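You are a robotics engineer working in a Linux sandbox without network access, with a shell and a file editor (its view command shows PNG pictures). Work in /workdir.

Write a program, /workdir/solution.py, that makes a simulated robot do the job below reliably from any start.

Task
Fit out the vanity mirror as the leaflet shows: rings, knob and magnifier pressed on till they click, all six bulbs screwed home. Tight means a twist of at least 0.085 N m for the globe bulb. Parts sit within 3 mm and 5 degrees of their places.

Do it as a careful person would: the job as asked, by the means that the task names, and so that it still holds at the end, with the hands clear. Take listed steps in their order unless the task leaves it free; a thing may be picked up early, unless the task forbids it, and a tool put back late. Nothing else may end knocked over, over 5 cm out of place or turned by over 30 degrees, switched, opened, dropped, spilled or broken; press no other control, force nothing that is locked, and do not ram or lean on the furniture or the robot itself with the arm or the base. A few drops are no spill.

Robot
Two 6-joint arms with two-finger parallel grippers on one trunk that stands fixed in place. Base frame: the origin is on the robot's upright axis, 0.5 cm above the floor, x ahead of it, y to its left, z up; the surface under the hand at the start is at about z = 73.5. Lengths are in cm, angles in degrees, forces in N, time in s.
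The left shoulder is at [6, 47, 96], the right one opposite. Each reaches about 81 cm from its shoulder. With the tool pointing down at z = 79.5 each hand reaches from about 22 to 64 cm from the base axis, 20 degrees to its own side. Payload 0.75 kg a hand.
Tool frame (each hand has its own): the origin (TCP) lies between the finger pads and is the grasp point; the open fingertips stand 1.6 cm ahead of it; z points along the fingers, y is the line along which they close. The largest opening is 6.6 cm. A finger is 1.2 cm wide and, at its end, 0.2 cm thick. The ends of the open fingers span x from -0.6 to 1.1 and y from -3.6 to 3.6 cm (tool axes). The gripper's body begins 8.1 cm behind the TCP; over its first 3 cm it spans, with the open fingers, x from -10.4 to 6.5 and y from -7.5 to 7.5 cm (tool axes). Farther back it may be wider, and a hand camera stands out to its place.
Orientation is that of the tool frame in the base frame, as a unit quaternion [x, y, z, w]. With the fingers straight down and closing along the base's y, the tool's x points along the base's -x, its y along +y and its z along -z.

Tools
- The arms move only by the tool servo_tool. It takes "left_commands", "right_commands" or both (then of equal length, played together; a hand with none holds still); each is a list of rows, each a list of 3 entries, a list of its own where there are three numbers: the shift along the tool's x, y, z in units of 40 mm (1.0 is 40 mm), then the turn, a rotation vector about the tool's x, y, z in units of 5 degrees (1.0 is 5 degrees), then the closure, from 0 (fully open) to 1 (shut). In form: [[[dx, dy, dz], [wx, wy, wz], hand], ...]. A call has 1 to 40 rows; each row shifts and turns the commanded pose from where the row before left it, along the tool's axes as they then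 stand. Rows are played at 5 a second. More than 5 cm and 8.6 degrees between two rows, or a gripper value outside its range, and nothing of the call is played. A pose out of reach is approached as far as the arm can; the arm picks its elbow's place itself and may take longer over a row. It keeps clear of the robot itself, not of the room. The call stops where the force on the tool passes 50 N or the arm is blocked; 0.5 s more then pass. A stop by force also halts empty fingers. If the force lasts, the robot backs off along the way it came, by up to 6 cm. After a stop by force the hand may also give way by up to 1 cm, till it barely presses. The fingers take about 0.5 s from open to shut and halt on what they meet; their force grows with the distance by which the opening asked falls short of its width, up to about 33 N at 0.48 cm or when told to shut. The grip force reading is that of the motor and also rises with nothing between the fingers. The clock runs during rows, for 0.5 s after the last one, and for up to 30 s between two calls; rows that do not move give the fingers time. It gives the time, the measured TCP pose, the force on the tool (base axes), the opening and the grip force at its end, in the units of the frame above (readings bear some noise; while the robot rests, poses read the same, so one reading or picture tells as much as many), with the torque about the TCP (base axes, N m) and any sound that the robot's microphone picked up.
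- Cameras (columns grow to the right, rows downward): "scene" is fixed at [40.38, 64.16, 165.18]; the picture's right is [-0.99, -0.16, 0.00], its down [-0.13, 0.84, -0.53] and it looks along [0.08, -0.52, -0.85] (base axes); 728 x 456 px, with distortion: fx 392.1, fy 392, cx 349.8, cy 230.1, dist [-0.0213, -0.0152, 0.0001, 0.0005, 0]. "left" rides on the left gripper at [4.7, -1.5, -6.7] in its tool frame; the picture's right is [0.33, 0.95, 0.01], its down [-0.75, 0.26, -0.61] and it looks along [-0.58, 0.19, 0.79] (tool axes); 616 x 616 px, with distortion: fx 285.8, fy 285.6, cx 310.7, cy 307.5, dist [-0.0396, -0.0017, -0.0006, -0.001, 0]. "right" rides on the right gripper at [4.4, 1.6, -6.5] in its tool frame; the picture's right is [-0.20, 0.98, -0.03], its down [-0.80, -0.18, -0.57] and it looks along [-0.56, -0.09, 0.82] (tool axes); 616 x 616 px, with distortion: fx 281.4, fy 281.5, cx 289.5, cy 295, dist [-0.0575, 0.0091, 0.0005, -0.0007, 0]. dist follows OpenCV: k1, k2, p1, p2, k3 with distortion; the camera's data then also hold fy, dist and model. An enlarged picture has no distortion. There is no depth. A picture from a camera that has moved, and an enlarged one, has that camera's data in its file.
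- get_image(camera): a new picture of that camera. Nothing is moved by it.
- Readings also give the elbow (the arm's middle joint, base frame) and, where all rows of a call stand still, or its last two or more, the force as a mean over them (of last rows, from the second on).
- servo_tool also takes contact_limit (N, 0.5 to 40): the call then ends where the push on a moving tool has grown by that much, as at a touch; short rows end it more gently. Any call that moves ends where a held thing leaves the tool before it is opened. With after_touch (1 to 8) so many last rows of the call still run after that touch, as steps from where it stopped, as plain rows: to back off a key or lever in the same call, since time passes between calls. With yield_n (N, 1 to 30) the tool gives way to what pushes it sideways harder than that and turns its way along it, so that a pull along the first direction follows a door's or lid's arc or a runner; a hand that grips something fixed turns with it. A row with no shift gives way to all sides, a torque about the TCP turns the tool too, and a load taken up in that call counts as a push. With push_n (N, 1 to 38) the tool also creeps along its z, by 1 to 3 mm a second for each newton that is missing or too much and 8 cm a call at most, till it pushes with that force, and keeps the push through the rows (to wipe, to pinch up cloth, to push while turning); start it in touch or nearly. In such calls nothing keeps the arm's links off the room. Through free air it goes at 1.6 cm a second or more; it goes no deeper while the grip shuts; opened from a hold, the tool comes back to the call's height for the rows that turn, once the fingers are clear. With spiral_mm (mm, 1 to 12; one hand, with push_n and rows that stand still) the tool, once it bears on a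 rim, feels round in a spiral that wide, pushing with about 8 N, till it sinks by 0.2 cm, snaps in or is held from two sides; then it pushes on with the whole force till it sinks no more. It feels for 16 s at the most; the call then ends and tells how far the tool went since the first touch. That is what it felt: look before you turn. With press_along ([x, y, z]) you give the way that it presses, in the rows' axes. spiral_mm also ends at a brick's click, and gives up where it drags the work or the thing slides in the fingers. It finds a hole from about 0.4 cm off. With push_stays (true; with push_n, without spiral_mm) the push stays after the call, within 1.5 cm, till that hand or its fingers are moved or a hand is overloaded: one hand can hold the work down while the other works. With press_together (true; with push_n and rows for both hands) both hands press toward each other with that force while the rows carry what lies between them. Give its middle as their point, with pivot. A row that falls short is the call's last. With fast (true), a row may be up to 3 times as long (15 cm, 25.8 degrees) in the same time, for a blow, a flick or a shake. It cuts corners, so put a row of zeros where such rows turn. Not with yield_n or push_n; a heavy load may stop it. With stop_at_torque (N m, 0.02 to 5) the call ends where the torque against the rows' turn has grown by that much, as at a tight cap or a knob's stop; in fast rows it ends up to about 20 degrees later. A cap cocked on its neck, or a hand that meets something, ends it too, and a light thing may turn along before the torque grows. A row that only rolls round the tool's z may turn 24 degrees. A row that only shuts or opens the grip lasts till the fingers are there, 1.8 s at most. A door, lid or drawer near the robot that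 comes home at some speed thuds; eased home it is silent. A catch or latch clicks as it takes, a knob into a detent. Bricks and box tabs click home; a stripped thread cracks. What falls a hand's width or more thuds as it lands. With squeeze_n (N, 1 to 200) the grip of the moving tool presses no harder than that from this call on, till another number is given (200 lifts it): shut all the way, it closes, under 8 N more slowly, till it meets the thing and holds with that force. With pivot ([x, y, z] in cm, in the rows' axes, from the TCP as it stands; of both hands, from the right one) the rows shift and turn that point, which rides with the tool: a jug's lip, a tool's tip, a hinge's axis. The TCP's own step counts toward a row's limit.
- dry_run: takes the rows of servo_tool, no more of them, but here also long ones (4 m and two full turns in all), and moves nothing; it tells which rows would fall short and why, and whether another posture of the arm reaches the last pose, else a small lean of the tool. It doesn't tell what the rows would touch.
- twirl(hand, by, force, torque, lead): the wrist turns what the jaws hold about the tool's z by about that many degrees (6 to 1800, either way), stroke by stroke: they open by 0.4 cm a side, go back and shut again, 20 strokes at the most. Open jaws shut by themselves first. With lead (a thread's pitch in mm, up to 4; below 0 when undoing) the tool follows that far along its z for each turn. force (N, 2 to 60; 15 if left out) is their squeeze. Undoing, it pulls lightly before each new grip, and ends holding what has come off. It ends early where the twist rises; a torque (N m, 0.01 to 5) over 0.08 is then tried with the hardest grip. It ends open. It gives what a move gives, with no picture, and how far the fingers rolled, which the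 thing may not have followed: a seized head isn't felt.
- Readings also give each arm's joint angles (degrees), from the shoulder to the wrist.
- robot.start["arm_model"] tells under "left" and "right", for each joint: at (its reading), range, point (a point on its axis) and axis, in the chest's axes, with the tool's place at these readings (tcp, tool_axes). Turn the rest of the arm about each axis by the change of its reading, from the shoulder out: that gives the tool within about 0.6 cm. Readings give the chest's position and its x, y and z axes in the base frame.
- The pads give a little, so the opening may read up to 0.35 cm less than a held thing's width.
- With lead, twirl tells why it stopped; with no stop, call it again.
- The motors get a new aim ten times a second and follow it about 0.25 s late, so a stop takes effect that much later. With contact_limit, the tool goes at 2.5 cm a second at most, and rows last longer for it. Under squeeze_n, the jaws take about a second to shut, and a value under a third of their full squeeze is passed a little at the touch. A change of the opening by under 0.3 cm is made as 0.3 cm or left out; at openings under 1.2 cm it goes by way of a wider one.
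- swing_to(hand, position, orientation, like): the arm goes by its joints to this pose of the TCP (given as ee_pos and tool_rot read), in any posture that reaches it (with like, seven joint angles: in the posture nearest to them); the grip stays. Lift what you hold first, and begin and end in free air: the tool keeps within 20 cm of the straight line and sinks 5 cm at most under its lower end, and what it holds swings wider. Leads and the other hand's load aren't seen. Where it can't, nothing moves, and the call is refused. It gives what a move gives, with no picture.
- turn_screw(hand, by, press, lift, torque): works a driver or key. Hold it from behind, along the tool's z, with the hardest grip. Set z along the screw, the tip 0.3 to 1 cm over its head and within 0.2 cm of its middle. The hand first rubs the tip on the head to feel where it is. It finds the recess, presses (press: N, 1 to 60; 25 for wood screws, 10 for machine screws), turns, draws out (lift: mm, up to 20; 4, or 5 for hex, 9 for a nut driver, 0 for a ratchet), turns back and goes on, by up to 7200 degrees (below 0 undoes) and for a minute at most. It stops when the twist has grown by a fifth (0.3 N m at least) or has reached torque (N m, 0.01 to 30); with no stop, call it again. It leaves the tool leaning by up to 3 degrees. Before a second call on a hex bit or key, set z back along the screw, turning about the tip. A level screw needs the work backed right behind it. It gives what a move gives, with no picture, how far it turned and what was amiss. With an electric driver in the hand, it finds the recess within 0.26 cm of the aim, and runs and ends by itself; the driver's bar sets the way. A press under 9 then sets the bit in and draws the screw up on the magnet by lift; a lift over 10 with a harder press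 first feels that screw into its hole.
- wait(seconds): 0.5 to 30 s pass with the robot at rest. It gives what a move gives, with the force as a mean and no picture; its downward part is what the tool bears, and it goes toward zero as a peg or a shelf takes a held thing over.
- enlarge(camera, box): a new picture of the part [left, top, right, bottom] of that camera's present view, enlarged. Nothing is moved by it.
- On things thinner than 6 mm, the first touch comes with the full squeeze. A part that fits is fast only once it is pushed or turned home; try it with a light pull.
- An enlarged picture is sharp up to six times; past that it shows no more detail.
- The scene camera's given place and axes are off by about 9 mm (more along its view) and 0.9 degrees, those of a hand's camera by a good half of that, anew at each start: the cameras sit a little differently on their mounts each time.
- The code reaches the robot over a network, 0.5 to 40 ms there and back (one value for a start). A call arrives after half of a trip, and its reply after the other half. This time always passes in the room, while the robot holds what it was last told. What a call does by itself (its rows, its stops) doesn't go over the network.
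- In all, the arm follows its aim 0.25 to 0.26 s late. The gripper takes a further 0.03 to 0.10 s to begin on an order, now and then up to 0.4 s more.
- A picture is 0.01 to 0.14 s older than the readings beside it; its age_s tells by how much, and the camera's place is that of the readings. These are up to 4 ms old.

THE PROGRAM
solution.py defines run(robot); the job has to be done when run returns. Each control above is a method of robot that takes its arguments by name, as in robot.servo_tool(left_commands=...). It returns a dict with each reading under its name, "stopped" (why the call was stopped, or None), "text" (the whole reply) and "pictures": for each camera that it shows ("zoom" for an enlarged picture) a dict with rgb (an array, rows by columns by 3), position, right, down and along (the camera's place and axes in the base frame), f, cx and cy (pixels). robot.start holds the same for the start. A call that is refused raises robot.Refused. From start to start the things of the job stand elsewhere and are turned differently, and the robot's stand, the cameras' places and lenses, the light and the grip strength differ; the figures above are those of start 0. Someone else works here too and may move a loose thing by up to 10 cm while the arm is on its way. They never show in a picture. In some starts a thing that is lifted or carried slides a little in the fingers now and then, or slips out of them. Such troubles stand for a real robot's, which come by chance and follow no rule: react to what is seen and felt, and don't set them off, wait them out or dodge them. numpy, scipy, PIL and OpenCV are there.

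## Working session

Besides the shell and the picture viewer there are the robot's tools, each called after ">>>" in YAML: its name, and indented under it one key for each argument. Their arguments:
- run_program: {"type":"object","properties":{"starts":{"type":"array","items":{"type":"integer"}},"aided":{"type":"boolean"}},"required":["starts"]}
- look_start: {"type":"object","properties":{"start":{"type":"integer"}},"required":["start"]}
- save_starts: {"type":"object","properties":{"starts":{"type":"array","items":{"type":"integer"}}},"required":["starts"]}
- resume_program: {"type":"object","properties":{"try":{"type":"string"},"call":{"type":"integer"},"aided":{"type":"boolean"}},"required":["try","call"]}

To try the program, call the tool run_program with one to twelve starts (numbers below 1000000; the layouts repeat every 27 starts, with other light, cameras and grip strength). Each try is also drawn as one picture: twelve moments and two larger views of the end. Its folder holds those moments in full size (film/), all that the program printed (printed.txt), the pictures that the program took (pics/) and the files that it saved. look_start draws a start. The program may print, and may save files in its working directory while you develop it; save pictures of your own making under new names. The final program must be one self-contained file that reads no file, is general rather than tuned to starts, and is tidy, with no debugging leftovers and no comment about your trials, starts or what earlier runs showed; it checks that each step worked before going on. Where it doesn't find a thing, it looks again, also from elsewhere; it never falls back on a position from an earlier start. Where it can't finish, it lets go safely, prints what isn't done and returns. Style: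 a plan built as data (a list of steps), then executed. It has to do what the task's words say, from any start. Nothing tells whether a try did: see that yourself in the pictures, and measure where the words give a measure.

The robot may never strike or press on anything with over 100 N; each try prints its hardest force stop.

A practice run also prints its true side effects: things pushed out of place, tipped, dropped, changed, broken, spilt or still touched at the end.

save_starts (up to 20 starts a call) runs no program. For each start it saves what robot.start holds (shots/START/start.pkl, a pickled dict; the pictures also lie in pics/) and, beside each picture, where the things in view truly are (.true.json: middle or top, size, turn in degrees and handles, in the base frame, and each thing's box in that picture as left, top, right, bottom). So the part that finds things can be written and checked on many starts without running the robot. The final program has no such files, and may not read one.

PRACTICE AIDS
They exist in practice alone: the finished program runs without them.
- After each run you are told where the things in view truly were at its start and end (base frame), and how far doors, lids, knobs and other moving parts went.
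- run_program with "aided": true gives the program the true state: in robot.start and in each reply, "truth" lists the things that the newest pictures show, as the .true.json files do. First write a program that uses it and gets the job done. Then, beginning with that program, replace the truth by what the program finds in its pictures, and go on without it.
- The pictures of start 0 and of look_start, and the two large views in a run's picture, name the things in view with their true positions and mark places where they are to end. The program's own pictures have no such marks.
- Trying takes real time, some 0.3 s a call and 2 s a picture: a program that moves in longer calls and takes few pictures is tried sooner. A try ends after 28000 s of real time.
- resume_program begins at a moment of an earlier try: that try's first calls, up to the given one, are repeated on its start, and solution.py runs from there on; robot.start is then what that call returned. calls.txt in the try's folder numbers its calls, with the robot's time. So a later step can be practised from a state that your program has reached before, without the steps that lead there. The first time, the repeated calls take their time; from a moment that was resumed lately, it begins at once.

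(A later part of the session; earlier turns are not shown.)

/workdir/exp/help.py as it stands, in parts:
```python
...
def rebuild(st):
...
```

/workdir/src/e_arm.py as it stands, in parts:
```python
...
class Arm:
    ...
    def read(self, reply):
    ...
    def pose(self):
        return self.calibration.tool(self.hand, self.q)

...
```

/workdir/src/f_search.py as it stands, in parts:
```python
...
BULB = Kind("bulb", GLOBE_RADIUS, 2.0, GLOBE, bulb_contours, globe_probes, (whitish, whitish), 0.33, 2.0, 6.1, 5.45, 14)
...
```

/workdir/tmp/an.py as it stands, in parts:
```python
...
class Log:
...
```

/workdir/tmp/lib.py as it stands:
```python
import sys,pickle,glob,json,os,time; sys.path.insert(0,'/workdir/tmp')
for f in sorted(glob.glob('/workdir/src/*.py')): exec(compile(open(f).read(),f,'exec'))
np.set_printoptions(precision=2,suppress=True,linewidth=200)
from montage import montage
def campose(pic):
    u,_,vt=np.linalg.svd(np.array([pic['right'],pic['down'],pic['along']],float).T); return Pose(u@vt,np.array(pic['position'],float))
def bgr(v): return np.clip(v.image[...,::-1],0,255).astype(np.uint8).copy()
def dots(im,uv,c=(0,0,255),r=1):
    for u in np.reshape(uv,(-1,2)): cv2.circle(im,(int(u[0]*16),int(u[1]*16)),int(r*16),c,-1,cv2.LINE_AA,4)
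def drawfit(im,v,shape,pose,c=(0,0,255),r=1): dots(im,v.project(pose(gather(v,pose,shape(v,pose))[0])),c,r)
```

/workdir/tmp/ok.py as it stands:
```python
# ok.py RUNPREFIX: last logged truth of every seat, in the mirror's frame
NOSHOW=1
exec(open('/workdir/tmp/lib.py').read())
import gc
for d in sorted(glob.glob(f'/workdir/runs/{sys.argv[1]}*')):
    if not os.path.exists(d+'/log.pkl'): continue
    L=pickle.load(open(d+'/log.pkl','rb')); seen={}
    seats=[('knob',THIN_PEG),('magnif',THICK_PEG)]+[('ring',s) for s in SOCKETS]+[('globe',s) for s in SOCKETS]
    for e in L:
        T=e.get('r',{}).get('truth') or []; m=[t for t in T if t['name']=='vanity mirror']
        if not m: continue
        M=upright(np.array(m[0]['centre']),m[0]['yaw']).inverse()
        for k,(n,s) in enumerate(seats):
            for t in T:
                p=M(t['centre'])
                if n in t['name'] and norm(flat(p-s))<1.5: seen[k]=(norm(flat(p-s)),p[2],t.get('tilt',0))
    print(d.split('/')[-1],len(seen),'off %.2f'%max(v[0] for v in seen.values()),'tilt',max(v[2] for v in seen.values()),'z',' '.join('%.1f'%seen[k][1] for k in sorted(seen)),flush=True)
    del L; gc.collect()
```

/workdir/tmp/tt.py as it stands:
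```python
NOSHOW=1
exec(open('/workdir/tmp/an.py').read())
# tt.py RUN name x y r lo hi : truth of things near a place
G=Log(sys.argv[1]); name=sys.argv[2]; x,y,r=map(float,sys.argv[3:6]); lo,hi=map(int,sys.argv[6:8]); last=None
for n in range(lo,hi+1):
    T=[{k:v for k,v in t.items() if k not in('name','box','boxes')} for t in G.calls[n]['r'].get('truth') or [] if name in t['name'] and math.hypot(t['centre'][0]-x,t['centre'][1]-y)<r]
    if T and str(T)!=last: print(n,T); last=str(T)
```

>>> run_program:
  starts: [411,412,413,414,417,420,424,426,435,438,440,447]
  aided: true

```text
start 411: the program ran to its end; ended at 1704 s after 990 calls; force stops 0; side effects: none; picture: runs/058_start411/film.png
truly, at the start (base frame, cm): vanity mirror middle [44.7, 4.1, 76.5], turned -84.0 degrees; trim ring middle [65.9, -8.2, 75.1], turned -158.0 degrees; trim ring middle [47.5, -33.4, 75.1], turned 174.0 degrees; trim ring middle [58.5, -17.8, 75.1], turned 6.0 degrees; trim ring middle [49.3, -17.5, 75.1], turned -103.0 degrees; trim ring middle [57.3, -26.7, 75.1], turned 111.0 degrees; trim ring middle [38.9, -19.8, 75.1], turned 80.0 degrees; globe bulb middle [47.7, 44.2, 76.0], turned 31.0 degrees; globe bulb middle [62.4, 29.2, 76.0], turned -161.0 degrees; globe bulb middle [28.2, 39.1, 76.0], turned 155.0 degrees; globe bulb middle [40.7, 42.9, 76.0], turned -90.0 degrees; globe bulb middle [25.1, 14.7, 76.0], turned -53.0 degrees; globe bulb middle [55.3, 45.7, 76.0], turned 80.0 degrees; dimmer knob middle [32.0, -27.7, 75.3], turned -109.0 degrees; magnifying mirror middle [35.1, -33.1, 75.2], turned -46.0 degrees; bulb rack middle [41.3, 31.1, 75.5], turned -83.0 degrees
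truly, at the end (base frame, cm): vanity mirror middle [43.4, 4.0, 76.5], turned -87.0 degrees; trim ring middle [53.1, -7.1, 77.7], turned -99.0 degrees; trim ring middle [43.2, 15.6, 77.7], turned -23.0 degrees; trim ring middle [34.8, 15.1, 77.7], turned 49.0 degrees; trim ring middle [36.1, -8.1, 77.7], turned 30.0 degrees; trim ring middle [51.7, 16.1, 77.7], turned 140.0 degrees; trim ring middle [44.6, -7.6, 77.7], turned -46.0 degrees; globe bulb middle [44.6, -7.6, 80.3], turned 88.0 degrees; globe bulb middle [36.1, -8.1, 80.3], turned 104.0 degrees; globe bulb middle [53.1, -7.1, 80.3], turned 58.0 degrees; globe bulb middle [43.2, 15.6, 80.3], turned 2.0 degrees; globe bulb middle [34.8, 15.1, 80.3], turned -15.0 degrees; globe bulb middle [51.7, 16.1, 80.3], turned -15.0 degrees; dimmer knob middle [33.7, -0.6, 77.9], turned 86.0 degrees; magnifying mirror middle [33.2, 6.9, 77.8], turned 72.0 degrees; bulb rack middle [41.3, 31.1, 75.5], turned -83.0 degrees
Setback: the knob is no longer where it was
The mirror is fitted out.
calls 990 pics 167 t 1704 cpu 57

start 412: the program ran to its end; ended at 1777 s after 985 calls; force stops 0; side effects: none; picture: runs/058_start412/film.png
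truly, at the start (base frame, cm): 
truly, at the end (base frame, cm): 
The mirror is fitted out.
calls 985 pics 145 t 1777 cpu 50

start 413: the program ran to its end; ended at 1714 s after 983 calls; force stops 0; side effects: none; picture: runs/058_start413/film.png
truly, at the start (base frame, cm): vanity mirror middle [45.7, 7.4, 76.9], turned -87.0 degrees; trim ring middle [69.3, -22.5, 75.5], turned 160.0 degrees; trim ring middle [50.0, -16.1, 75.5], turned 26.0 degrees; trim ring middle [37.2, -13.8, 75.5], turned 145.0 degrees; trim ring middle [63.8, -19.9, 75.5], turned -163.0 degrees; trim ring middle [46.0, -30.9, 75.5], turned 158.0 degrees; trim ring middle [32.7, -27.9, 75.5], turned -20.0 degrees; globe bulb middle [68.6, 33.0, 76.4], turned 12.0 degrees; globe bulb middle [29.8, 27.4, 76.4], turned 115.0 degrees; globe bulb middle [35.6, 52.3, 76.4], turned 87.0 degrees; globe bulb middle [58.4, 47.3, 76.4], turned -69.0 degrees; globe bulb middle [31.1, 38.3, 76.3], turned -8.0 degrees; globe bulb middle [29.5, 44.0, 76.3], turned 137.0 degrees; dimmer knob middle [28.3, 5.5, 75.7], turned -116.0 degrees; magnifying mirror middle [64.1, 6.6, 75.6], turned -77.0 degrees; bulb rack middle [44.1, 35.9, 75.9], turned -89.0 degrees
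truly, at the end (base frame, cm): vanity mirror middle [44.7, 7.2, 76.9], turned -89.0 degrees; trim ring middle [36.5, 18.6, 78.1], turned 38.0 degrees; trim ring middle [45.4, -4.4, 78.1], turned -109.0 degrees; trim ring middle [53.9, -4.3, 78.1], turned -7.0 degrees; trim ring middle [45.0, 18.8, 78.1], turned 105.0 degrees; trim ring middle [36.9, -4.6, 78.1], turned -145.0 degrees; trim ring middle [53.5, 18.9, 78.1], turned 2.0 degrees; globe bulb middle [45.0, 18.8, 80.7], turned -45.0 degrees; globe bulb middle [36.9, -4.6, 80.7], turned 110.0 degrees; globe bulb middle [53.9, -4.3, 80.7], turned 46.0 degrees; globe bulb middle [53.5, 18.9, 80.7], turned 1.0 degrees; globe bulb middle [36.5, 18.6, 80.7], turned -15.0 degrees; globe bulb middle [45.4, -4.4, 80.7], turned 89.0 degrees; dimmer knob middle [34.8, 3.0, 78.3], turned -68.0 degrees; magnifying mirror middle [34.7, 10.5, 78.2], turned -1.0 degrees; bulb rack middle [44.1, 35.9, 75.9], turned -89.0 degrees
The mirror is fitted out.
calls 983 pics 158 t 1714 cpu 51

start 414: the program ran to its end; ended at 1651 s after 942 calls; force stops 0; side effects: none; picture: runs/058_start414/film.png
truly, at the start (base frame, cm): vanity mirror middle [48.5, 0.6, 76.5], turned -92.0 degrees; trim ring middle [64.6, -32.5, 75.1], turned -48.0 degrees; trim ring middle [55.4, -24.6, 75.1], turned 141.0 degrees; trim ring middle [52.4, -34.2, 75.1], turned -6.0 degrees; trim ring middle [31.0, -26.4, 75.1], turned -128.0 degrees; trim ring middle [34.9, -43.5, 75.1], turned -174.0 degrees; trim ring middle [38.5, -26.8, 75.1], turned -127.0 degrees; globe bulb middle [60.3, 23.8, 75.9], turned -17.0 degrees; globe bulb middle [55.3, 41.2, 75.9], turned 96.0 degrees; globe bulb middle [42.4, 39.8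, 75.9], turned -154.0 degrees; globe bulb middle [29.0, 33.5, 76.0], turned -24.0 degrees; globe bulb middle [29.2, 23.8, 76.0], turned -3.0 degrees; globe bulb middle [60.7, 32.9, 75.9], turned 174.0 degrees; dimmer knob middle [29.1, 6.0, 75.3], turned 154.0 degrees; magnifying mirror middle [43.7, -33.8, 75.2], turned -130.0 degrees; bulb rack middle [43.4, 28.9, 75.5], turned -86.0 degrees
truly, at the end (base frame, cm): vanity mirror middle [47.9, 0.7, 76.5], turned -92.0 degrees; trim ring middle [40.3, 12.5, 77.7], turned 27.0 degrees; trim ring middle [39.6, -10.6, 77.7], turned 126.0 degrees; trim ring middle [56.6, -11.2, 77.7], turned 122.0 degrees; trim ring middle [57.3, 12.0, 77.7], turned 45.0 degrees; trim ring middle [48.8, 12.3, 77.7], turned 6.0 degrees; trim ring middle [48.1, -10.9, 77.7], turned -158.0 degrees; globe bulb middle [40.3, 12.5, 80.3], turned -29.0 degrees; globe bulb middle [57.3, 12.0, 80.3], turned 1.0 degrees; globe bulb middle [56.6, -11.2, 80.3], turned -179.0 degrees; globe bulb middle [48.8, 12.3, 80.3], turned 0.0 degrees; globe bulb middle [39.6, -10.6, 80.3], turned 77.0 degrees; globe bulb middle [48.1, -10.9, 80.3], turned 59.0 degrees; dimmer knob middle [37.8, -3.0, 77.9], turned 124.0 degrees; magnifying mirror middle [38.1, 4.5, 77.8], turned 51.0 degrees; bulb rack middle [43.4, 28.9, 75.5], turned -86.0 degrees
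The mirror is fitted out.
calls 942 pics 147 t 1651 cpu 47

start 417: the program ran to its end; ended at 2325 s after 1416 calls; force stops 0; side effects: none; picture: runs/058_start417/film.png
truly, at the start (base frame, cm): vanity mirror middle [43.3, -9.2, 76.7], turned -80.0 degrees; trim ring middle [35.1, -40.6, 75.3], turned 120.0 degrees; trim ring middle [50.5, -35.4, 75.3], turned -115.0 degrees; trim ring middle [40.3, -35.6, 75.3], turned 3.0 degrees; trim ring middle [59.5, -28.0, 75.3], turned 178.0 degrees; trim ring middle [69.0, -41.3, 75.3], turned 169.0 degrees; trim ring middle [56.9, -37.1, 75.3], turned 14.0 degrees; globe bulb middle [28.1, 11.5, 76.2], turned -177.0 degrees; globe bulb middle [45.4, 11.4, 76.2], turned 70.0 degrees; globe bulb middle [30.2, 32.9, 76.2], turned 16.0 degrees; globe bulb middle [60.4, 27.3, 76.2], turned 109.0 degrees; globe bulb middle [25.5, 19.1, 76.2], turned 157.0 degrees; globe bulb middle [59.3, 13.3, 76.2], turned -91.0 degrees; dimmer knob middle [34.0, -31.1, 75.5], turned 101.0 degrees; magnifying mirror middle [59.0, -50.0, 75.4], turned -15.0 degrees; bulb rack middle [39.3, 18.9, 75.7], turned -84.0 degrees
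truly, at the end (base frame, cm): vanity mirror middle [42.8, -9.5, 76.7], turned -81.0 degrees; trim ring middle [49.9, 3.3, 77.9], turned -1.0 degrees; trim ring middle [45.1, -20.9, 77.9], turned -147.0 degrees; trim ring middle [53.5, -19.6, 77.9], turned -87.0 degrees; trim ring middle [41.5, 2.0, 77.9], turned -78.0 degrees; trim ring middle [66.7, -36.1, 75.3], turned 160.0 degrees; trim ring middle [36.8, -22.3, 77.9], turned -155.0 degrees; globe bulb middle [28.1, 11.5, 76.2], turned -177.0 degrees; globe bulb middle [41.5, 2.0, 80.5], turned -14.0 degrees; globe bulb middle [36.8, -22.3, 80.5], turned -149.0 degrees; globe bulb middle [53.5, -19.6, 80.5], turned -150.0 degrees; globe bulb middle [49.9, 3.3, 80.5], turned 15.0 degrees; globe bulb middle [45.1, -20.9, 80.5], turned -136.0 degrees; dimmer knob middle [33.6, -15.1, 78.1], turned 117.0 degrees; magnifying mirror middle [32.4, -7.7, 78.0], turned 111.0 degrees; bulb rack middle [39.2, 19.0, 75.7], turned -83.0 degrees
Setback: the right arm was stopped: stopped in row 28 (right hand): the held thing left the tool; the commanded pose is now the measured one
Setback: the magnifier is no longer where it was
Setback: the magnifier sits badly in the fingers
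Setback: the ring is no longer where it was
Setback: no ring lies where it can be taken
Setback: no ring lies where it can be taken
Setback: no ring lies where it can be taken
Setback: no ring lies where it can be taken
Setback: the ring is no longer where it was
Setback: the ring is no longer where it was
Not done: ring, bulb.
calls 1416 pics 353 t 2325 cpu 147

start 420: the program ran to its end; ended at 2049 s after 1127 calls; force stops 0; side effects: none; picture: runs/058_start420/film.png
truly, at the start (base frame, cm): vanity mirror middle [47.4, -6.7, 75.4], turned 176.0 degrees; trim ring middle [39.9, -32.4, 74.0], turned -167.0 degrees; trim ring middle [45.8, -28.8, 74.0], turned -120.0 degrees; trim ring middle [62.5, -29.6, 74.0], turned -7.0 degrees; trim ring middle [38.1, -38.0, 74.0], turned -120.0 degrees; trim ring middle [54.0, -27.6, 74.0], turned -108.0 degrees; trim ring middle [54.8, -35.3, 74.0], turned 46.0 degrees; globe bulb middle [38.7, 12.5, 74.9], turned -104.0 degrees; globe bulb middle [50.9, 14.2, 74.9], turned -133.0 degrees; globe bulb middle [30.1, 21.2, 74.9], turned -132.0 degrees; globe bulb middle [39.3, 20.3, 75.4], turned 64.0 degrees; globe bulb middle [43.7, 41.8, 74.9], turned -137.0 degrees; globe bulb middle [66.7, 34.8, 74.9], turned 131.0 degrees; dimmer knob middle [30.2, -29.4, 74.2], turned 162.0 degrees; magnifying mirror middle [46.1, -38.8, 74.1], turned -13.0 degrees; bulb rack middle [47.3, 27.5, 74.4], turned -93.0 degrees
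truly, at the end (base frame, cm): vanity mirror middle [47.2, -6.7, 75.4], turned 175.0 degrees; trim ring middle [35.6, -6.1, 76.6], turned 86.0 degrees; trim ring middle [34.8, -14.6, 76.6], turned 179.0 degrees; trim ring middle [58.7, -8.2, 76.6], turned 27.0 degrees; trim ring middle [36.4, 2.4, 76.6], turned -141.0 degrees; trim ring middle [57.9, -16.7, 76.6], turned 43.0 degrees; globe bulb middle [34.8, -14.6, 79.2], turned 70.0 degrees; globe bulb middle [58.7, -8.2, 79.2], turned 87.0 degrees; globe bulb middle [57.9, -16.7, 79.2], turned -110.0 degrees; globe bulb middle [36.4, 2.4, 79.2], turned 91.0 degrees; globe bulb middle [35.6, -6.1, 79.2], turned 89.0 degrees; dimmer knob middle [44.1, 3.7, 76.8], turned 41.0 degrees; magnifying mirror middle [51.6, 3.0, 76.7], turned -179.0 degrees; bulb rack middle [47.3, 27.6, 74.4], turned -94.0 degrees
The mirror is fitted out.
calls 1127 pics 148 t 2049 cpu 56

start 424: the program ran to its end; ended at 1809 s after 1027 calls; force stops 0; side effects: none; picture: runs/058_start424/film.png
truly, at the start (base frame, cm): vanity mirror middle [47.6, 1.3, 76.6], turned -95.0 degrees; trim ring middle [40.3, -26.7, 75.2], turned 39.0 degrees; trim ring middle [50.6, -34.1, 75.2], turned -4.0 degrees; trim ring middle [53.1, -18.4, 75.2], turned -68.0 degrees; trim ring middle [35.1, -20.4, 75.2], turned 36.0 degrees; trim ring middle [41.3, -16.9, 75.2], turned -161.0 degrees; trim ring middle [57.6, -36.5, 75.2], turned 97.0 degrees; globe bulb middle [35.3, 23.6, 76.1], turned -158.0 degrees; globe bulb middle [35.8, 45.5, 76.1], turned -150.0 degrees; globe bulb middle [66.5, 12.7, 76.1], turned 175.0 degrees; globe bulb middle [62.7, 32.9, 76.1], turned 48.0 degrees; globe bulb middle [55.8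, 42.0, 76.1], turned -91.0 degrees; globe bulb middle [65.4, 22.4, 76.1], turned -112.0 degrees; dimmer knob middle [70.7, -28.5, 75.4], turned -82.0 degrees; magnifying mirror middle [38.7, -39.2, 75.3], turned -58.0 degrees; bulb rack middle [49.0, 30.8, 75.6], turned -93.0 degrees
truly, at the end (base frame, cm): vanity mirror middle [46.6, 1.5, 76.6], turned -95.0 degrees; trim ring middle [48.1, 13.0, 77.8], turned -83.0 degrees; trim ring middle [46.1, -10.1, 77.8], turned 131.0 degrees; trim ring middle [37.6, -9.3, 77.8], turned 47.0 degrees; trim ring middle [56.6, 12.3, 77.8], turned -69.0 degrees; trim ring middle [39.6, 13.8, 77.8], turned 139.0 degrees; trim ring middle [54.6, -10.8, 77.8], turned 157.0 degrees; globe bulb middle [48.1, 13.0, 80.4], turned -26.0 degrees; globe bulb middle [46.1, -10.1, 80.4], turned 26.0 degrees; globe bulb middle [54.6, -10.8, 80.4], turned 74.0 degrees; globe bulb middle [39.6, 13.8, 80.4], turned -16.0 degrees; globe bulb middle [56.6, 12.3, 80.4], turned -15.0 degrees; globe bulb middle [37.6, -9.3, 80.4], turned 91.0 degrees; dimmer knob middle [36.3, -1.6, 78.0], turned 37.0 degrees; magnifying mirror middle [36.9, 5.9, 77.9], turned -148.0 degrees; bulb rack middle [49.0, 30.8, 75.6], turned -93.0 degrees
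Setback: the ring sits badly in the fingers
The mirror is fitted out.
calls 1027 pics 174 t 1809 cpu 58

start 426: the program ran to its end; ended at 2336 s after 1293 calls; force stops 0; side effects: none; picture: runs/058_start426/film.png
truly, at the start (base frame, cm): vanity mirror middle [50.9, -2.1, 75.8], turned -8.0 degrees; trim ring middle [30.8, -22.7, 74.4], turned 22.0 degrees; trim ring middle [45.2, -36.7, 74.4], turned 76.0 degrees; trim ring middle [61.4, -27.3, 74.4], turned 29.0 degrees; trim ring middle [67.7, -35.6, 74.4], turned -56.0 degrees; trim ring middle [34.8, -39.8, 74.4], turned 6.0 degrees; globe bulb middle [62.9, 31.7, 75.3], turned 70.0 degrees; globe bulb middle [35.6, 32.8, 75.3], turned -23.0 degrees; globe bulb middle [64.6, 20.3, 75.4], turned 53.0 degrees; globe bulb middle [59.0, 16.8, 75.3], turned -87.0 degrees; globe bulb middle [56.7, 40.2, 75.4], turned -87.0 degrees; globe bulb middle [32.1, 20.4, 75.4], turned 92.0 degrees; dimmer knob middle [40.1, -27.8, 74.6], turned -58.0 degrees; magnifying mirror middle [55.3, -26.6, 74.5], turned 105.0 degrees; bulb rack middle [49.0, 25.8, 74.8], turned -96.0 degrees
truly, at the end (base frame, cm): vanity mirror middle [49.0, -2.3, 75.8], turned -9.0 degrees; trim ring middle [60.6, -3.7, 77.0], turned -109.0 degrees; trim ring middle [36.3, -8.4, 77.0], turned -90.0 degrees; trim ring middle [59.2, -12.1, 77.0], turned 43.0 degrees; trim ring middle [61.9, 4.7, 77.0], turned 64.0 degrees; trim ring middle [39.0, 8.4, 77.0], turned -26.0 degrees; trim ring middle [37.6, 0.0, 77.0], turned -100.0 degrees; globe bulb middle [36.3, -8.4, 79.6], turned 93.0 degrees; globe bulb middle [61.9, 4.7, 79.6], turned 60.0 degrees; globe bulb middle [37.6, 0.0, 79.6], turned 104.0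 degrees; globe bulb middle [39.0, 8.4, 79.6], turned 90.0 degrees; globe bulb middle [60.6, -3.7, 79.6], turned 116.0 degrees; globe bulb middle [59.2, -12.1, 79.6], turned 164.0 degrees; dimmer knob middle [51.4, -12.9, 77.2], turned -106.0 degrees; magnifying mirror middle [44.0, -11.7, 77.1], turned -45.0 degrees; bulb rack middle [49.0, 25.9, 74.8], turned -95.0 degrees
The mirror is fitted out.
calls 1293 pics 157 t 2336 cpu 51

start 435: the program ran to its end; ended at 1899 s after 1092 calls; force stops 0; side effects: none; picture: runs/058_start435/film.png
truly, at the start (base frame, cm): vanity mirror middle [48.3, -8.1, 76.1], turned -97.0 degrees; trim ring middle [40.7, -26.0, 74.6], turned 63.0 degrees; trim ring middle [32.6, -28.9, 74.6], turned -176.0 degrees; trim ring middle [56.5, -27.7, 74.6], turned -94.0 degrees; trim ring middle [39.5, -46.1, 74.6], turned -30.0 degrees; trim ring middle [66.0, -24.1, 74.6], turned -138.0 degrees; trim ring middle [63.3, -34.0, 74.6], turned -143.0 degrees; globe bulb middle [68.6, 9.2, 75.5], turned 170.0 degrees; globe bulb middle [75.8, 21.3, 75.5], turned -152.0 degrees; globe bulb middle [45.9, 36.4, 75.6], turned -74.0 degrees; globe bulb middle [34.6, 23.0, 75.6], turned 66.0 degrees; globe bulb middle [40.6, 11.8, 75.5], turned -101.0 degrees; globe bulb middle [63.3, 14.7, 75.6], turned 164.0 degrees; dimmer knob middle [58.9, -36.0, 74.8], turned -62.0 degrees; magnifying mirror middle [56.2, -43.2, 74.7], turned -129.0 degrees; bulb rack middle [52.1, 20.9, 75.0], turned -94.0 degrees
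truly, at the end (base frame, cm): vanity mirror middle [47.5, -8.0, 76.1], turned -100.0 degrees; trim ring middle [54.4, -21.0, 77.2], turned -14.0 degrees; trim ring middle [50.0, 3.3, 77.2], turned 71.0 degrees; trim ring middle [46.0, -19.5, 77.2], turned 52.0 degrees; trim ring middle [58.4, 1.8, 77.2], turned -103.0 degrees; trim ring middle [41.7, 4.8, 77.2], turned -52.0 degrees; trim ring middle [37.7, -18.1, 77.2], turned 19.0 degrees; globe bulb middle [46.0, -19.5, 79.8], turned -151.0 degrees; globe bulb middle [54.4, -21.0, 79.8], turned -154.0 degrees; globe bulb middle [37.7, -18.1, 79.8], turned 45.0 degrees; globe bulb middle [58.4, 1.8, 79.8], turned 73.0 degrees; globe bulb middle [50.0, 3.3, 79.8], turned -16.0 degrees; globe bulb middle [41.7, 4.8, 79.8], turned -14.0 degrees; dimmer knob middle [37.0, -10.2, 77.4], turned 85.0 degrees; magnifying mirror middle [38.3, -2.9, 77.3], turned -56.0 degrees; bulb rack middle [52.1, 20.9, 75.0], turned -94.0 degrees
Setback: the ring is no longer where it was
The mirror is fitted out.
calls 1092 pics 172 t 1899 cpu 65

start 438: the program ran to its end; ended at 1644 s after 974 calls; force stops 1, the hardest at 50 N; side effects: none; picture: runs/058_start438/film.png
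truly, at the start (base frame, cm): vanity mirror middle [44.7, 4.1, 76.5], turned -84.0 degrees; trim ring middle [65.9, -8.2, 75.1], turned -158.0 degrees; trim ring middle [47.5, -33.4, 75.1], turned 174.0 degrees; trim ring middle [58.5, -17.8, 75.1], turned 6.0 degrees; trim ring middle [49.3, -17.5, 75.1], turned -103.0 degrees; trim ring middle [57.3, -26.7, 75.1], turned 111.0 degrees; trim ring middle [38.9, -19.8, 75.1], turned 80.0 degrees; globe bulb middle [47.5, 44.5, 76.0], turned 31.0 degrees; globe bulb middle [62.6, 28.8, 76.0], turned -161.0 degrees; globe bulb middle [28.1, 38.8, 76.0], turned 155.0 degrees; globe bulb middle [41.0, 42.9, 76.0], turned -90.0 degrees; globe bulb middle [26.0, 15.3, 76.0], turned -53.0 degrees; globe bulb middle [54.6, 45.8, 76.0], turned 80.0 degrees; dimmer knob middle [32.0, -27.7, 75.3], turned -109.0 degrees; magnifying mirror middle [35.1, -33.1, 75.2], turned -46.0 degrees; bulb rack middle [41.3, 31.1, 75.5], turned -83.0 degrees
truly, at the end (base frame, cm): vanity mirror middle [44.4, 4.1, 76.5], turned -84.0 degrees; trim ring middle [54.6, -6.4, 77.7], turned -90.0 degrees; trim ring middle [43.6, 15.7, 77.7], turned -21.0 degrees; trim ring middle [35.2, 14.8, 77.7], turned 65.0 degrees; trim ring middle [37.7, -8.3, 77.7], turned -73.0 degrees; trim ring middle [52.1, 16.7, 77.7], turned 128.0 degrees; trim ring middle [46.2, -7.3, 77.7], turned 51.0 degrees; globe bulb middle [46.2, -7.3, 80.3], turned 59.0 degrees; globe bulb middle [37.7, -8.3, 80.3], turned 92.0 degrees; globe bulb middle [54.6, -6.4, 80.3], turned 62.0 degrees; globe bulb middle [43.6, 15.7, 80.3], turned 17.0 degrees; globe bulb middle [35.2, 14.8, 80.3], turned 1.0 degrees; globe bulb middle [52.1, 16.7, 80.3], turned -15.0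 degrees; dimmer knob middle [34.9, -0.9, 77.9], turned 11.0 degrees; magnifying mirror middle [34.1, 6.5, 77.8], turned 73.0 degrees; bulb rack middle [41.3, 31.1, 75.5], turned -83.0 degrees
Setback: the ring did not click
The mirror is fitted out.
calls 974 pics 166 t 1644 cpu 54

start 440: the program ran to its end; ended at 1794 s after 1028 calls; force stops 0; side effects: none; picture: runs/058_start440/film.png
truly, at the start (base frame, cm): vanity mirror middle [45.7, 7.4, 76.9], turned -87.0 degrees; trim ring middle [69.3, -22.5, 75.5], turned 160.0 degrees; trim ring middle [50.0, -16.1, 75.5], turned 26.0 degrees; trim ring middle [37.2, -13.8, 75.5], turned 145.0 degrees; trim ring middle [63.8, -19.9, 75.5], turned -163.0 degrees; trim ring middle [46.0, -30.9, 75.5], turned 158.0 degrees; trim ring middle [32.7, -27.9, 75.5], turned -20.0 degrees; globe bulb middle [68.5, 33.2, 76.4], turned 12.0 degrees; globe bulb middle [29.8, 27.4, 76.4], turned 115.0 degrees; globe bulb middle [35.6, 52.3, 76.4], turned 87.0 degrees; globe bulb middle [58.4, 47.3, 76.4], turned -69.0 degrees; globe bulb middle [31.1, 38.0, 76.4], turned -8.0 degrees; globe bulb middle [29.5, 44.0, 76.4], turned 137.0 degrees; dimmer knob middle [28.3, 5.5, 75.7], turned -116.0 degrees; magnifying mirror middle [64.1, 6.6, 75.6], turned -77.0 degrees; bulb rack middle [44.1, 35.9, 75.9], turned -89.0 degrees
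truly, at the end (base frame, cm): vanity mirror middle [45.3, 7.4, 76.9], turned -87.0 degrees; trim ring middle [36.6, 18.6, 78.1], turned -81.0 degrees; trim ring middle [46.5, -4.1, 78.1], turned 41.0 degrees; trim ring middle [55.0, -3.6, 78.1], turned 10.0 degrees; trim ring middle [45.1, 19.1, 78.1], turned -56.0 degrees; trim ring middle [38.0, -4.6, 78.1], turned 39.0 degrees; trim ring middle [53.6, 19.5, 78.1], turned -80.0 degrees; globe bulb middle [45.1, 19.1, 80.7], turned -17.0 degrees; globe bulb middle [38.0, -4.6, 80.7], turned 106.0 degrees; globe bulb middle [55.0, -3.6, 80.7], turned 42.0 degrees; globe bulb middle [53.6, 19.5, 80.7], turned 2.0 degrees; globe bulb middle [36.6, 18.6, 80.7], turned -1.0 degrees; globe bulb middle [46.5, -4.1, 80.7], turned 91.0 degrees; dimmer knob middle [35.6, 2.9, 78.3], turned -56.0 degrees; magnifying mirror middle [35.1, 10.3, 78.2], turned -62.0 degrees; bulb rack middle [44.1, 35.9, 75.9], turned -89.0 degrees
The mirror is fitted out.
calls 1028 pics 164 t 1794 cpu 51

start 447: the program ran to its end; ended at 2123 s after 1189 calls; force stops 0; side effects: none; picture: runs/058_start447/film.png
truly, at the start (base frame, cm): vanity mirror middle [47.4, -6.7, 75.4], turned 176.0 degrees; trim ring middle [39.9, -32.4, 74.0], turned -167.0 degrees; trim ring middle [45.8, -28.8, 74.0], turned -120.0 degrees; trim ring middle [62.5, -29.6, 74.0], turned -7.0 degrees; trim ring middle [38.1, -38.0, 74.0], turned -120.0 degrees; trim ring middle [54.0, -27.6, 74.0], turned -108.0 degrees; trim ring middle [54.7, -35.3, 74.0], turned 46.0 degrees; globe bulb middle [38.7, 12.5, 74.9], turned -104.0 degrees; globe bulb middle [51.1, 14.0, 74.8], turned -133.0 degrees; globe bulb middle [30.3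, 21.1, 74.9], turned -130.0 degrees; globe bulb middle [39.3, 20.3, 75.4], turned 64.0 degrees; globe bulb middle [43.8, 41.7, 74.9], turned -137.0 degrees; globe bulb middle [66.5, 34.6, 74.9], turned 130.0 degrees; dimmer knob middle [30.2, -29.4, 74.2], turned 162.0 degrees; magnifying mirror middle [46.1, -38.8, 74.1], turned -13.0 degrees; bulb rack middle [47.3, 27.5, 74.4], turned -93.0 degrees
truly, at the end (base frame, cm): vanity mirror middle [46.2, -7.4, 75.4], turned 175.0 degrees; trim ring middle [34.6, -6.9, 76.6], turned -152.0 degrees; trim ring middle [34.0, -15.4, 76.6], turned 44.0 degrees; trim ring middle [57.8, -8.8, 76.6], turned -2.0 degrees; trim ring middle [35.3, 1.6, 76.6], turned -91.0 degrees; trim ring middle [57.1, -17.3, 76.6], turned 74.0 degrees; trim ring middle [58.4, -0.3, 76.6], turned -49.0 degrees; globe bulb middle [58.4, -0.3, 79.2], turned 31.0 degrees; globe bulb middle [34.0, -15.4, 79.2], turned -14.0 degrees; globe bulb middle [57.8, -8.8, 79.2], turned 168.0 degrees; globe bulb middle [35.3, 1.6, 79.2], turned 145.0 degrees; globe bulb middle [57.1, -17.3, 79.2], turned -165.0 degrees; globe bulb middle [34.6, -6.9, 79.2], turned 91.0 degrees; dimmer knob middle [43.1, 2.9, 76.8], turned 43.0 degrees; magnifying mirror middle [50.5, 2.3, 76.7], turned -179.0 degrees; bulb rack middle [47.4, 27.5, 74.4], turned -94.0 degrees
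Setback: the left arm was stopped: stopped in row 6 (left hand): the held thing left the tool; the commanded pose is now the measured one
The mirror is fitted out.
calls 1189 pics 176 t 2122 cpu 62
```

```bash
cd /workdir; cat tmp/c7.py; cat > tmp/d4.py <<'E'
NOSHOW=1
exec(open('/workdir/tmp/an.py').read())
G=Log(sys.argv[1])
for e in G.L:
    if e.get('tag')=='<take_stock':
        B=rebuild(e['state']); print(e['n'],round(B.table,2),[(p.kind.name[0],p.pose.p) for p in B.loose if p.kind is not BULB],'leaflet',B.leaflet and B.leaflet.p)
    if e.get('tag')=='>locate': at=e['args'][2][2][2]
    if e.get('tag')=='<fit_pose': last=e['result']
    if e.get('tag')=='!locate': print(e['n'],'miss',at,last[1][2],last[2:])
E
python tmp/d4.py 058_start417; python tmp/tt.py 058_start417 ring 67 -38 6 1 900 | cut -c1-200
```

```text
NOSHOW=1
src=open('/workdir/tmp/c6.py').read().split("if __name__")[0]; exec(src)
G=Log(sys.argv[1]); kind=KINDS[sys.argv[3]]
for n,B,views,T in surveys(G):
    if n<int(sys.argv[2]): continue
    B.take_stock(views); print(n,[(p.kind.name,p.pose.p,round(p.ev,2)) for p in B.loose if p.kind is kind],[t['centre'] for t in T if NAMES.get(t['name']) is kind])
    ev=evidence_of(kind,views,B.supports(),np.ones(CHART_SIZE,bool))
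    im=cv2.applyColorMap(np.uint8(np.clip(ev,0,1)*255),cv2.COLORMAP_JET); im[cv2.morphologyEx(B.on_table,cv2.MORPH_GRADIENT,np.ones((2,2)))>0]=255
    ims=[cv2.resize(im[::-1,::-1],(616,390))]
    if len(sys.argv)>4:
        p=np.array([float(sys.argv[4]),float(sys.argv[5]),B.table]); c=cells_of(p); w=ev[c[0]-10:c[0]+11,c[1]-10:c[1]+11]; k=np.array(np.unravel_index(w.argmax(),w.shape))+c-10; p=np.r_[CHART[tuple(k)],B.supports()[tuple(k)]+kind.lying]
        print(p,w.max(),[round(distinctness(kind,[v],upright(p)),2) for v in nearest_views(views,p)])
        for v in sorted([v for v in views if look_up(v,p[None])[1][0]],key=lambda v:norm(v.pose.p-p))[:5]:
            b=bgr(v); drawfit(b,v,kind.contours,upright(p),(255,0,255)); ims.append(b)
    ims[0]=np.vstack([ims[0],np.zeros((226,616,3),np.uint8)]); montage(ims,'tmp/m0.png',3,.75,[str(i) for i in range(len(ims))]); break
58 74.64 [('r', array([ 51.  , -35.5 ,  74.64])), ('r', array([ 35.5 , -40.5 ,  74.64])), ('r', array([ 57.  , -37.5 ,  74.64])), ('r', array([ 40.5 , -35.5 ,  74.64])), ('r', array([ 59.5 , -28.  ,  74.64])), ('r', array([ 69.  , -41.5 ,  74.64])), ('m', array([ 59.5 , -50.5 ,  74.64])), ('k', array([ 35.  , -31.  ,  74.64]))] leaflet [ 65.5  -13.5   74.64]
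158 74.65 [('r', array([ 69.  , -41.5 ,  74.65])), ('r', array([ 50.5 , -35.5 ,  74.65])), ('r', array([ 35.5 , -40.5 ,  74.65])), ('r', array([ 57.  , -37.5 ,  74.65])), ('r', array([ 59.5 , -28.  ,  74.65])), ('m', array([ 47.5 , -18.5 ,  77.25]))] leaflet [ 65.5  -14.    74.65]
163 miss [ 47.5  -18.5   77.25] [ 46.24 -19.28  77.25] (0.24731182795698925, 28)
212 74.65 [('r', array([ 50.5 , -35.5 ,  74.65])), ('r', array([ 35.  , -40.5 ,  74.65])), ('r', array([ 40.5 , -35.5 ,  74.65])), ('r', array([ 57.  , -37.  ,  74.65])), ('r', array([ 59.5 , -28.  ,  74.65])), ('r', array([ 69.  , -41.5 ,  74.65])), ('m', array([ 47.5 , -18.  ,  77.25]))] leaflet [ 65.5  -13.5   74.65]
279 74.63 [('r', array([ 69.  , -41.5 ,  74.63])), ('m', array([ 49.5 , -48.  ,  74.63])), ('r', array([ 59.5 , -28.5 ,  74.63])), ('r', array([ 40.5 , -35.5 ,  74.63])), ('r', array([ 57.  , -37.  ,  74.63])), ('r', array([ 35.5 , -41.  ,  74.63])), ('r', array([ 50.5 , -35.5 ,  74.63]))] leaflet [ 65.5  -14.    74.63]
527 miss [ 69.   -41.5   74.63] [ 66.79 -39.73  74.63] (0.056, 8)
577 74.65 [] leaflet [ 65.5  -17.5   74.65]
623 74.65 [] leaflet [ 65.5  -17.5   74.65]
669 74.66 [] leaflet [ 65.5  -17.    74.66]
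715 74.67 [] leaflet [ 65.5  -17.5   74.67]
761 74.67 [('r', array([ 44.5 , -19.  ,  77.27]))] leaflet [ 65.5  -17.5   74.67]
766 miss [ 44.5  -19.    77.27] [ 46.24 -20.66  77.29] (0.856, 117)
815 74.67 [('r', array([31.5 , 23.  , 76.77]))] leaflet [ 65.5  -17.    74.67]
820 miss [31.5  23.   76.77] [30.94 22.42 76.74] (0.14224137931034483, 19)
869 74.67 [('r', array([31.5 , 22.5 , 76.77]))] leaflet [ 65.5  -17.5   74.67]
4 [{'centre': [69.0, -41.3, 75.3], 'size': [3.8, 3.6, 1.3], 'yaw': 169.0, 'tilt': 0, 'foot_top_z': [74.6, 75.9]}]
527 [{'centre': [66.7, -36.1, 75.3], 'size': [3.8, 3.6, 1.3], 'yaw': 160.0, 'tilt': 0, 'foot_top_z': [74.6, 75.9]}]
```

```bash
cd /workdir && sed -n 1,143p src/f_search.py; sed -n 182,240p src/f_search.py
```

```text
# ---------------------------------------------------------------- searching the table

CELL, CHART_CORNER, CHART_SIZE = 0.5, np.array([10.0, -75.0]), (190, 300)
CHART = CHART_CORNER + CELL * np.stack(np.indices(CHART_SIZE), -1)
USUAL_TABLE = 74.0

# Rectangles (left, near, right, far, weight) in a thing's own frame; each is laid over those before it.
MIRROR_PATCHES = [(-18.0, -16.5, 18.0, 16.5, -1.0), (-15.0, -13.5, 15.0, 13.5, 1.0), (-8.3, -6.4, 8.3, 12.2, -0.3)]
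RACK_PATCHES = [(-8.0, -11.5, 8.0, 11.5, -1.0), (-6.2, -9.7, 6.2, 9.7, 1.0)]
LEAFLET_PATCHES = [(-4.0, -25.0, 2.0, 25.0, -1.0), (0.0, -21.0, 4.0, 21.0, 1.0)]


def chart_points(height):
    return np.dstack([CHART, np.broadcast_to(height, CHART_SIZE)])


def look_up(view, points, farthest=75.0):
    """The colours at these points, and whether the view shows them from near enough."""
    uv = view.project(points)
    near = (view.depth(points) > 1.0) & (np.linalg.norm(points - view.pose.p, axis=-1) < farthest)
    return view.sample(uv), view.shows(uv) & near


def colours_at(views, points):
    sights = [look_up(view, points, 55.0) for view in views]
    return np.concatenate([colours[shown] for colours, shown in sights])


class Palette:
    """How one camera shows the green table and the mirror's white frame."""

    def __init__(self, views):
        colours = colours_at(views, chart_points(USUAL_TABLE))
        colours = colours[colours[:, 1] > 40.0]
        greenness = colours[:, 1] / (colours[:, 0] + 1.0)
        self.table = np.median(colours[greenness > np.percentile(greenness, 70)], axis=0)
        self.white = self.table * [2.2, 1.8, 2.0]

    def tones(self, colours):
        """How green these colours are, the table being 1, and how much yellower and lighter than white."""
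        red, green, blue = np.moveaxis(np.log((colours + 8.0) / (self.white + 8.0)), -1, 0)
        table = np.log((self.table + 8.0) / (self.white + 8.0))
        return (green - red) / max(table[1] - table[0], 0.08), red - blue, green


def greenish(green, yellow, light):
    return ramp(green, 0.35, 0.65) * ramp(light, -1.7, -1.4)


def whitish(green, yellow, light):
    return ramp(green, 0.65, 0.4) * ramp(yellow, 0.45, 0.3) * ramp(light, -0.5, -0.25)


def golden(green, yellow, light):
    return ramp(green, 0.0, -0.4) * ramp(yellow, 0.15, 0.3)


def gleaming(green, yellow, light):
    return np.maximum(golden(green, yellow, light), ramp(green, 0.65, 0.4) * ramp(light, -0.3, -0.1))


def black(green, yellow, light):
    return ramp(green, 0.9, 0.6) * ramp(yellow, 0.45, 0.3) * ramp(light, -0.55, -0.85)


def dusky(green, yellow, light):
    sheen = ramp(green, 0.5, 0.25) * ramp(yellow, 0.25, 0.12) * ramp(light, -0.1, -0.35)
    return np.maximum(black(green, yellow, light), sheen)


def shaded(green, yellow, light):
    return ramp(light, -0.25, -0.5)


def glassy(green, yellow, light):
    return ramp(green, 0.65, 0.4) * ramp(yellow, 0.5, 0.35)


def chart_of(views, height, likeness):
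    """A plan of the level at this height: 1 where the views show the likeness, -1 where they don't."""
    total, count = np.zeros(CHART_SIZE), np.zeros(CHART_SIZE)
    for view in views:
        colours, shown = look_up(view, chart_points(height))
        total += shown * (2.0 * likeness(*view.arm.palette.tones(colours)) - 1.0)
        count += shown
    return total / np.maximum(count, 1.0)


def best_place(chart, patches, yaws, height):
    """The upright pose at which the patches match the chart best, and how well, up to 1."""
    half = int(np.linalg.norm(np.abs(patches[0][:4]).reshape(2, 2).max(0)) / CELL) + 2
    offsets = CELL * (np.stack(np.indices((2 * half + 1,) * 2), -1) - half)
    best = (None, -1.0)
    for yaw in yaws:
        local, kernel = offsets @ turn(Z * yaw)[:2, :2], np.zeros(offsets.shape[:2])
        for *corners, weight in patches:
            kernel[np.all((local >= corners[:2]) & (local <= corners[2:]), axis=-1)] = weight
        match = cv2.filter2D(chart, -1, kernel / np.abs(kernel).sum(), borderType=cv2.BORDER_CONSTANT)
        if match.max() > best[1]:
            best = (upright([*CHART.reshape(-1, 2)[match.argmax()], height], yaw), match.max())
    return best


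def search_mirror(view, shape, height, covariance):
    """The best fit of the mirror anywhere in the view."""
    place, _ = best_place(chart_of([view], height, whitish), MIRROR_PATCHES, range(0, 360, 6), height)
    starts = [place @ upright(np.zeros(3), yaw) for yaw in (0.0, 90.0, 180.0, 270.0)]
    fits = [fit_pose(view, shape, start, covariance, (24, 18, 14, 10, 8, 6, 4, 3, 2, 2)) for start in starts]
    return max(fits, key=lambda fit: fit.support)


# ---------------------------------------------------------------- kinds of parts

RAYS = circle(1.0, 0.0, 12)


def disc_probes(kind, places, eye):
    """For an upright round part at each place: pairs of points just inside and just outside its outline,
    and a point on its near wall."""
    beyond = (places - eye)[:, :2] @ RAYS[:, :2].T > 0.0
    return (places[:, None] + (kind.radius - 0.45) * RAYS + Z * kind.height,
            places[:, None] + (kind.radius + 0.6) * RAYS + Z * kind.height * beyond[..., None],
            places + kind.radius * units((eye - places) * [1, 1, 0]) + Z * kind.height / 2.0)


def ring_probes(kind, places, eye):
    return *disc_probes(kind, places, eye)[:2], places + Z * kind.height


def wall_probes(kind, places, eye):
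    """Points on the near wall, each paired with one on the top and one beyond the wall's mirror image."""
    rays = (spin(Z, np.linspace(-65.0, 65.0, 7)) @ units((eye - places) * [1, 1, 0]).T).transpose(2, 0, 1)
    wall, top = places[:, None] + kind.radius * rays + Z * kind.height / 2.0, places + Z * kind.height
    return np.tile(wall, (1, 2, 1)), np.hstack([top[:, None] + (kind.radius - 0.9) * rays, wall - 2.2 * Z + 0.5 * rays]), top


def globe_probes(kind, places, eye):
    across = np.cross(places - eye, X)
    rays = RAYS[:, :2] @ units(np.stack([across, np.cross(places - eye, across)], 1))
    return places[:, None] + (kind.radius - 0.6) * rays, places[:, None] + (kind.radius + 0.6) * rays, places


def evidence_of(kind, views, support, searched):
    """For each searched cell of the chart, how much the views look as if such a part lay there."""
    places = chart_points(support + kind.lying)[searched]
    total, count = np.zeros(CHART_SIZE), np.full(CHART_SIZE, 0.15)
    for view in views:
        inner, outer, mark = kind.probes(kind, places, view.pose.p)
        (inside, shown), tones = look_up(view, inner, 65.0), view.arm.palette.tones
        likeness = kind.likenesses[0](*tones(inside)) * shown
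        likeness *= 0.4 + 0.6 * kind.likenesses[1](*tones(look_up(view, mark)[0]))[:, None]
        likely, score = likeness.mean(1) > 0.2, np.zeros(len(places))
        edge = np.tanh(np.linalg.norm(inside[likely] - look_up(view, outer[likely])[0], axis=-1) / 30.0)
        score[likely] = np.sum(likeness[likely] * edge, axis=1) / shown[likely].sum(1)
        scores, weights = np.zeros(CHART_SIZE), np.zeros(CHART_SIZE)
        scores[searched] = score
        weights[searched] = ramp(shown.mean(1), 0.7, 1.0) * (35.0 / np.linalg.norm(places - view.pose.p, axis=1)) ** 2
        total += weights * 0.5 * (scores + cv2.dilate(scores, np.ones((3, 3))))
        count += weights
    return total / count


def nearest_views(views, position):
    views = [view for view in views if look_up(view, position + circle(2.5, 0.0, 12))[1].mean() > 0.8]
    return sorted(views, key=lambda view: norm(view.pose.p - position))[:5]


def distinctness(kind, views, pose):
    """How clearly the views show the outline of such a part near this pose."""
    shape = globe_contours if kind is BULB else kind.contours
    return sum(contrast(view, shape, best_shift(view, shape, pose, [X, Y], 0.7, 1.0), np.zeros((1, 3)), 1.5)[0]
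               for view in views) / max(len(views), 1)


def bulb_at(position, top_heading, tilt):
    rotation = spin(Z, top_heading) @ spin(Y, tilt)
    return Pose(rotation, position + np.zeros(rotation.shape[:-1]))


def base_scores(view, poses):
    """How well the view shows a bulb's base at each of these poses: by its edges, and by the table it hides."""
    axis = poses(segment(-2.3 * Z, -4.0 * Z, 6))
    colours, shown = look_up(view, axis)
    green = np.mean(shown * greenish(*view.arm.palette.tones(colours)), axis=1)
    gap = max(1.5, 0.12 * view.pixels_per_cm(poses.p[0]))
    edges = [contrast(view, base_contours, poses[k], np.zeros((1, 3)), gap)[0] for k in range(len(poses.p))]
    return np.array(edges) - 0.3 * green


def globe_centre(views, position):
    """Where the views' lines of sight to the globe near this position meet."""
    weights, sums = np.eye(3) * 0.01, position * 0.01
    for view in views:
        start = best_shift(view, globe_contours, upright(position), view.pose.R.T[:2], 1.4, 1.5)
        fit = fit_pose(view, globe_contours, start, spread([0.8] * 3, [0.1] * 3), (3, 2, 2))
        ray = unit(fit.pose.p - view.pose.p)
        weight = (np.eye(3) - 0.9 * np.outer(ray, ray)) * fit.support ** 4
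        weights, sums = weights + weight, sums + weight @ fit.pose.p
    return np.linalg.solve(weights, sums)
```

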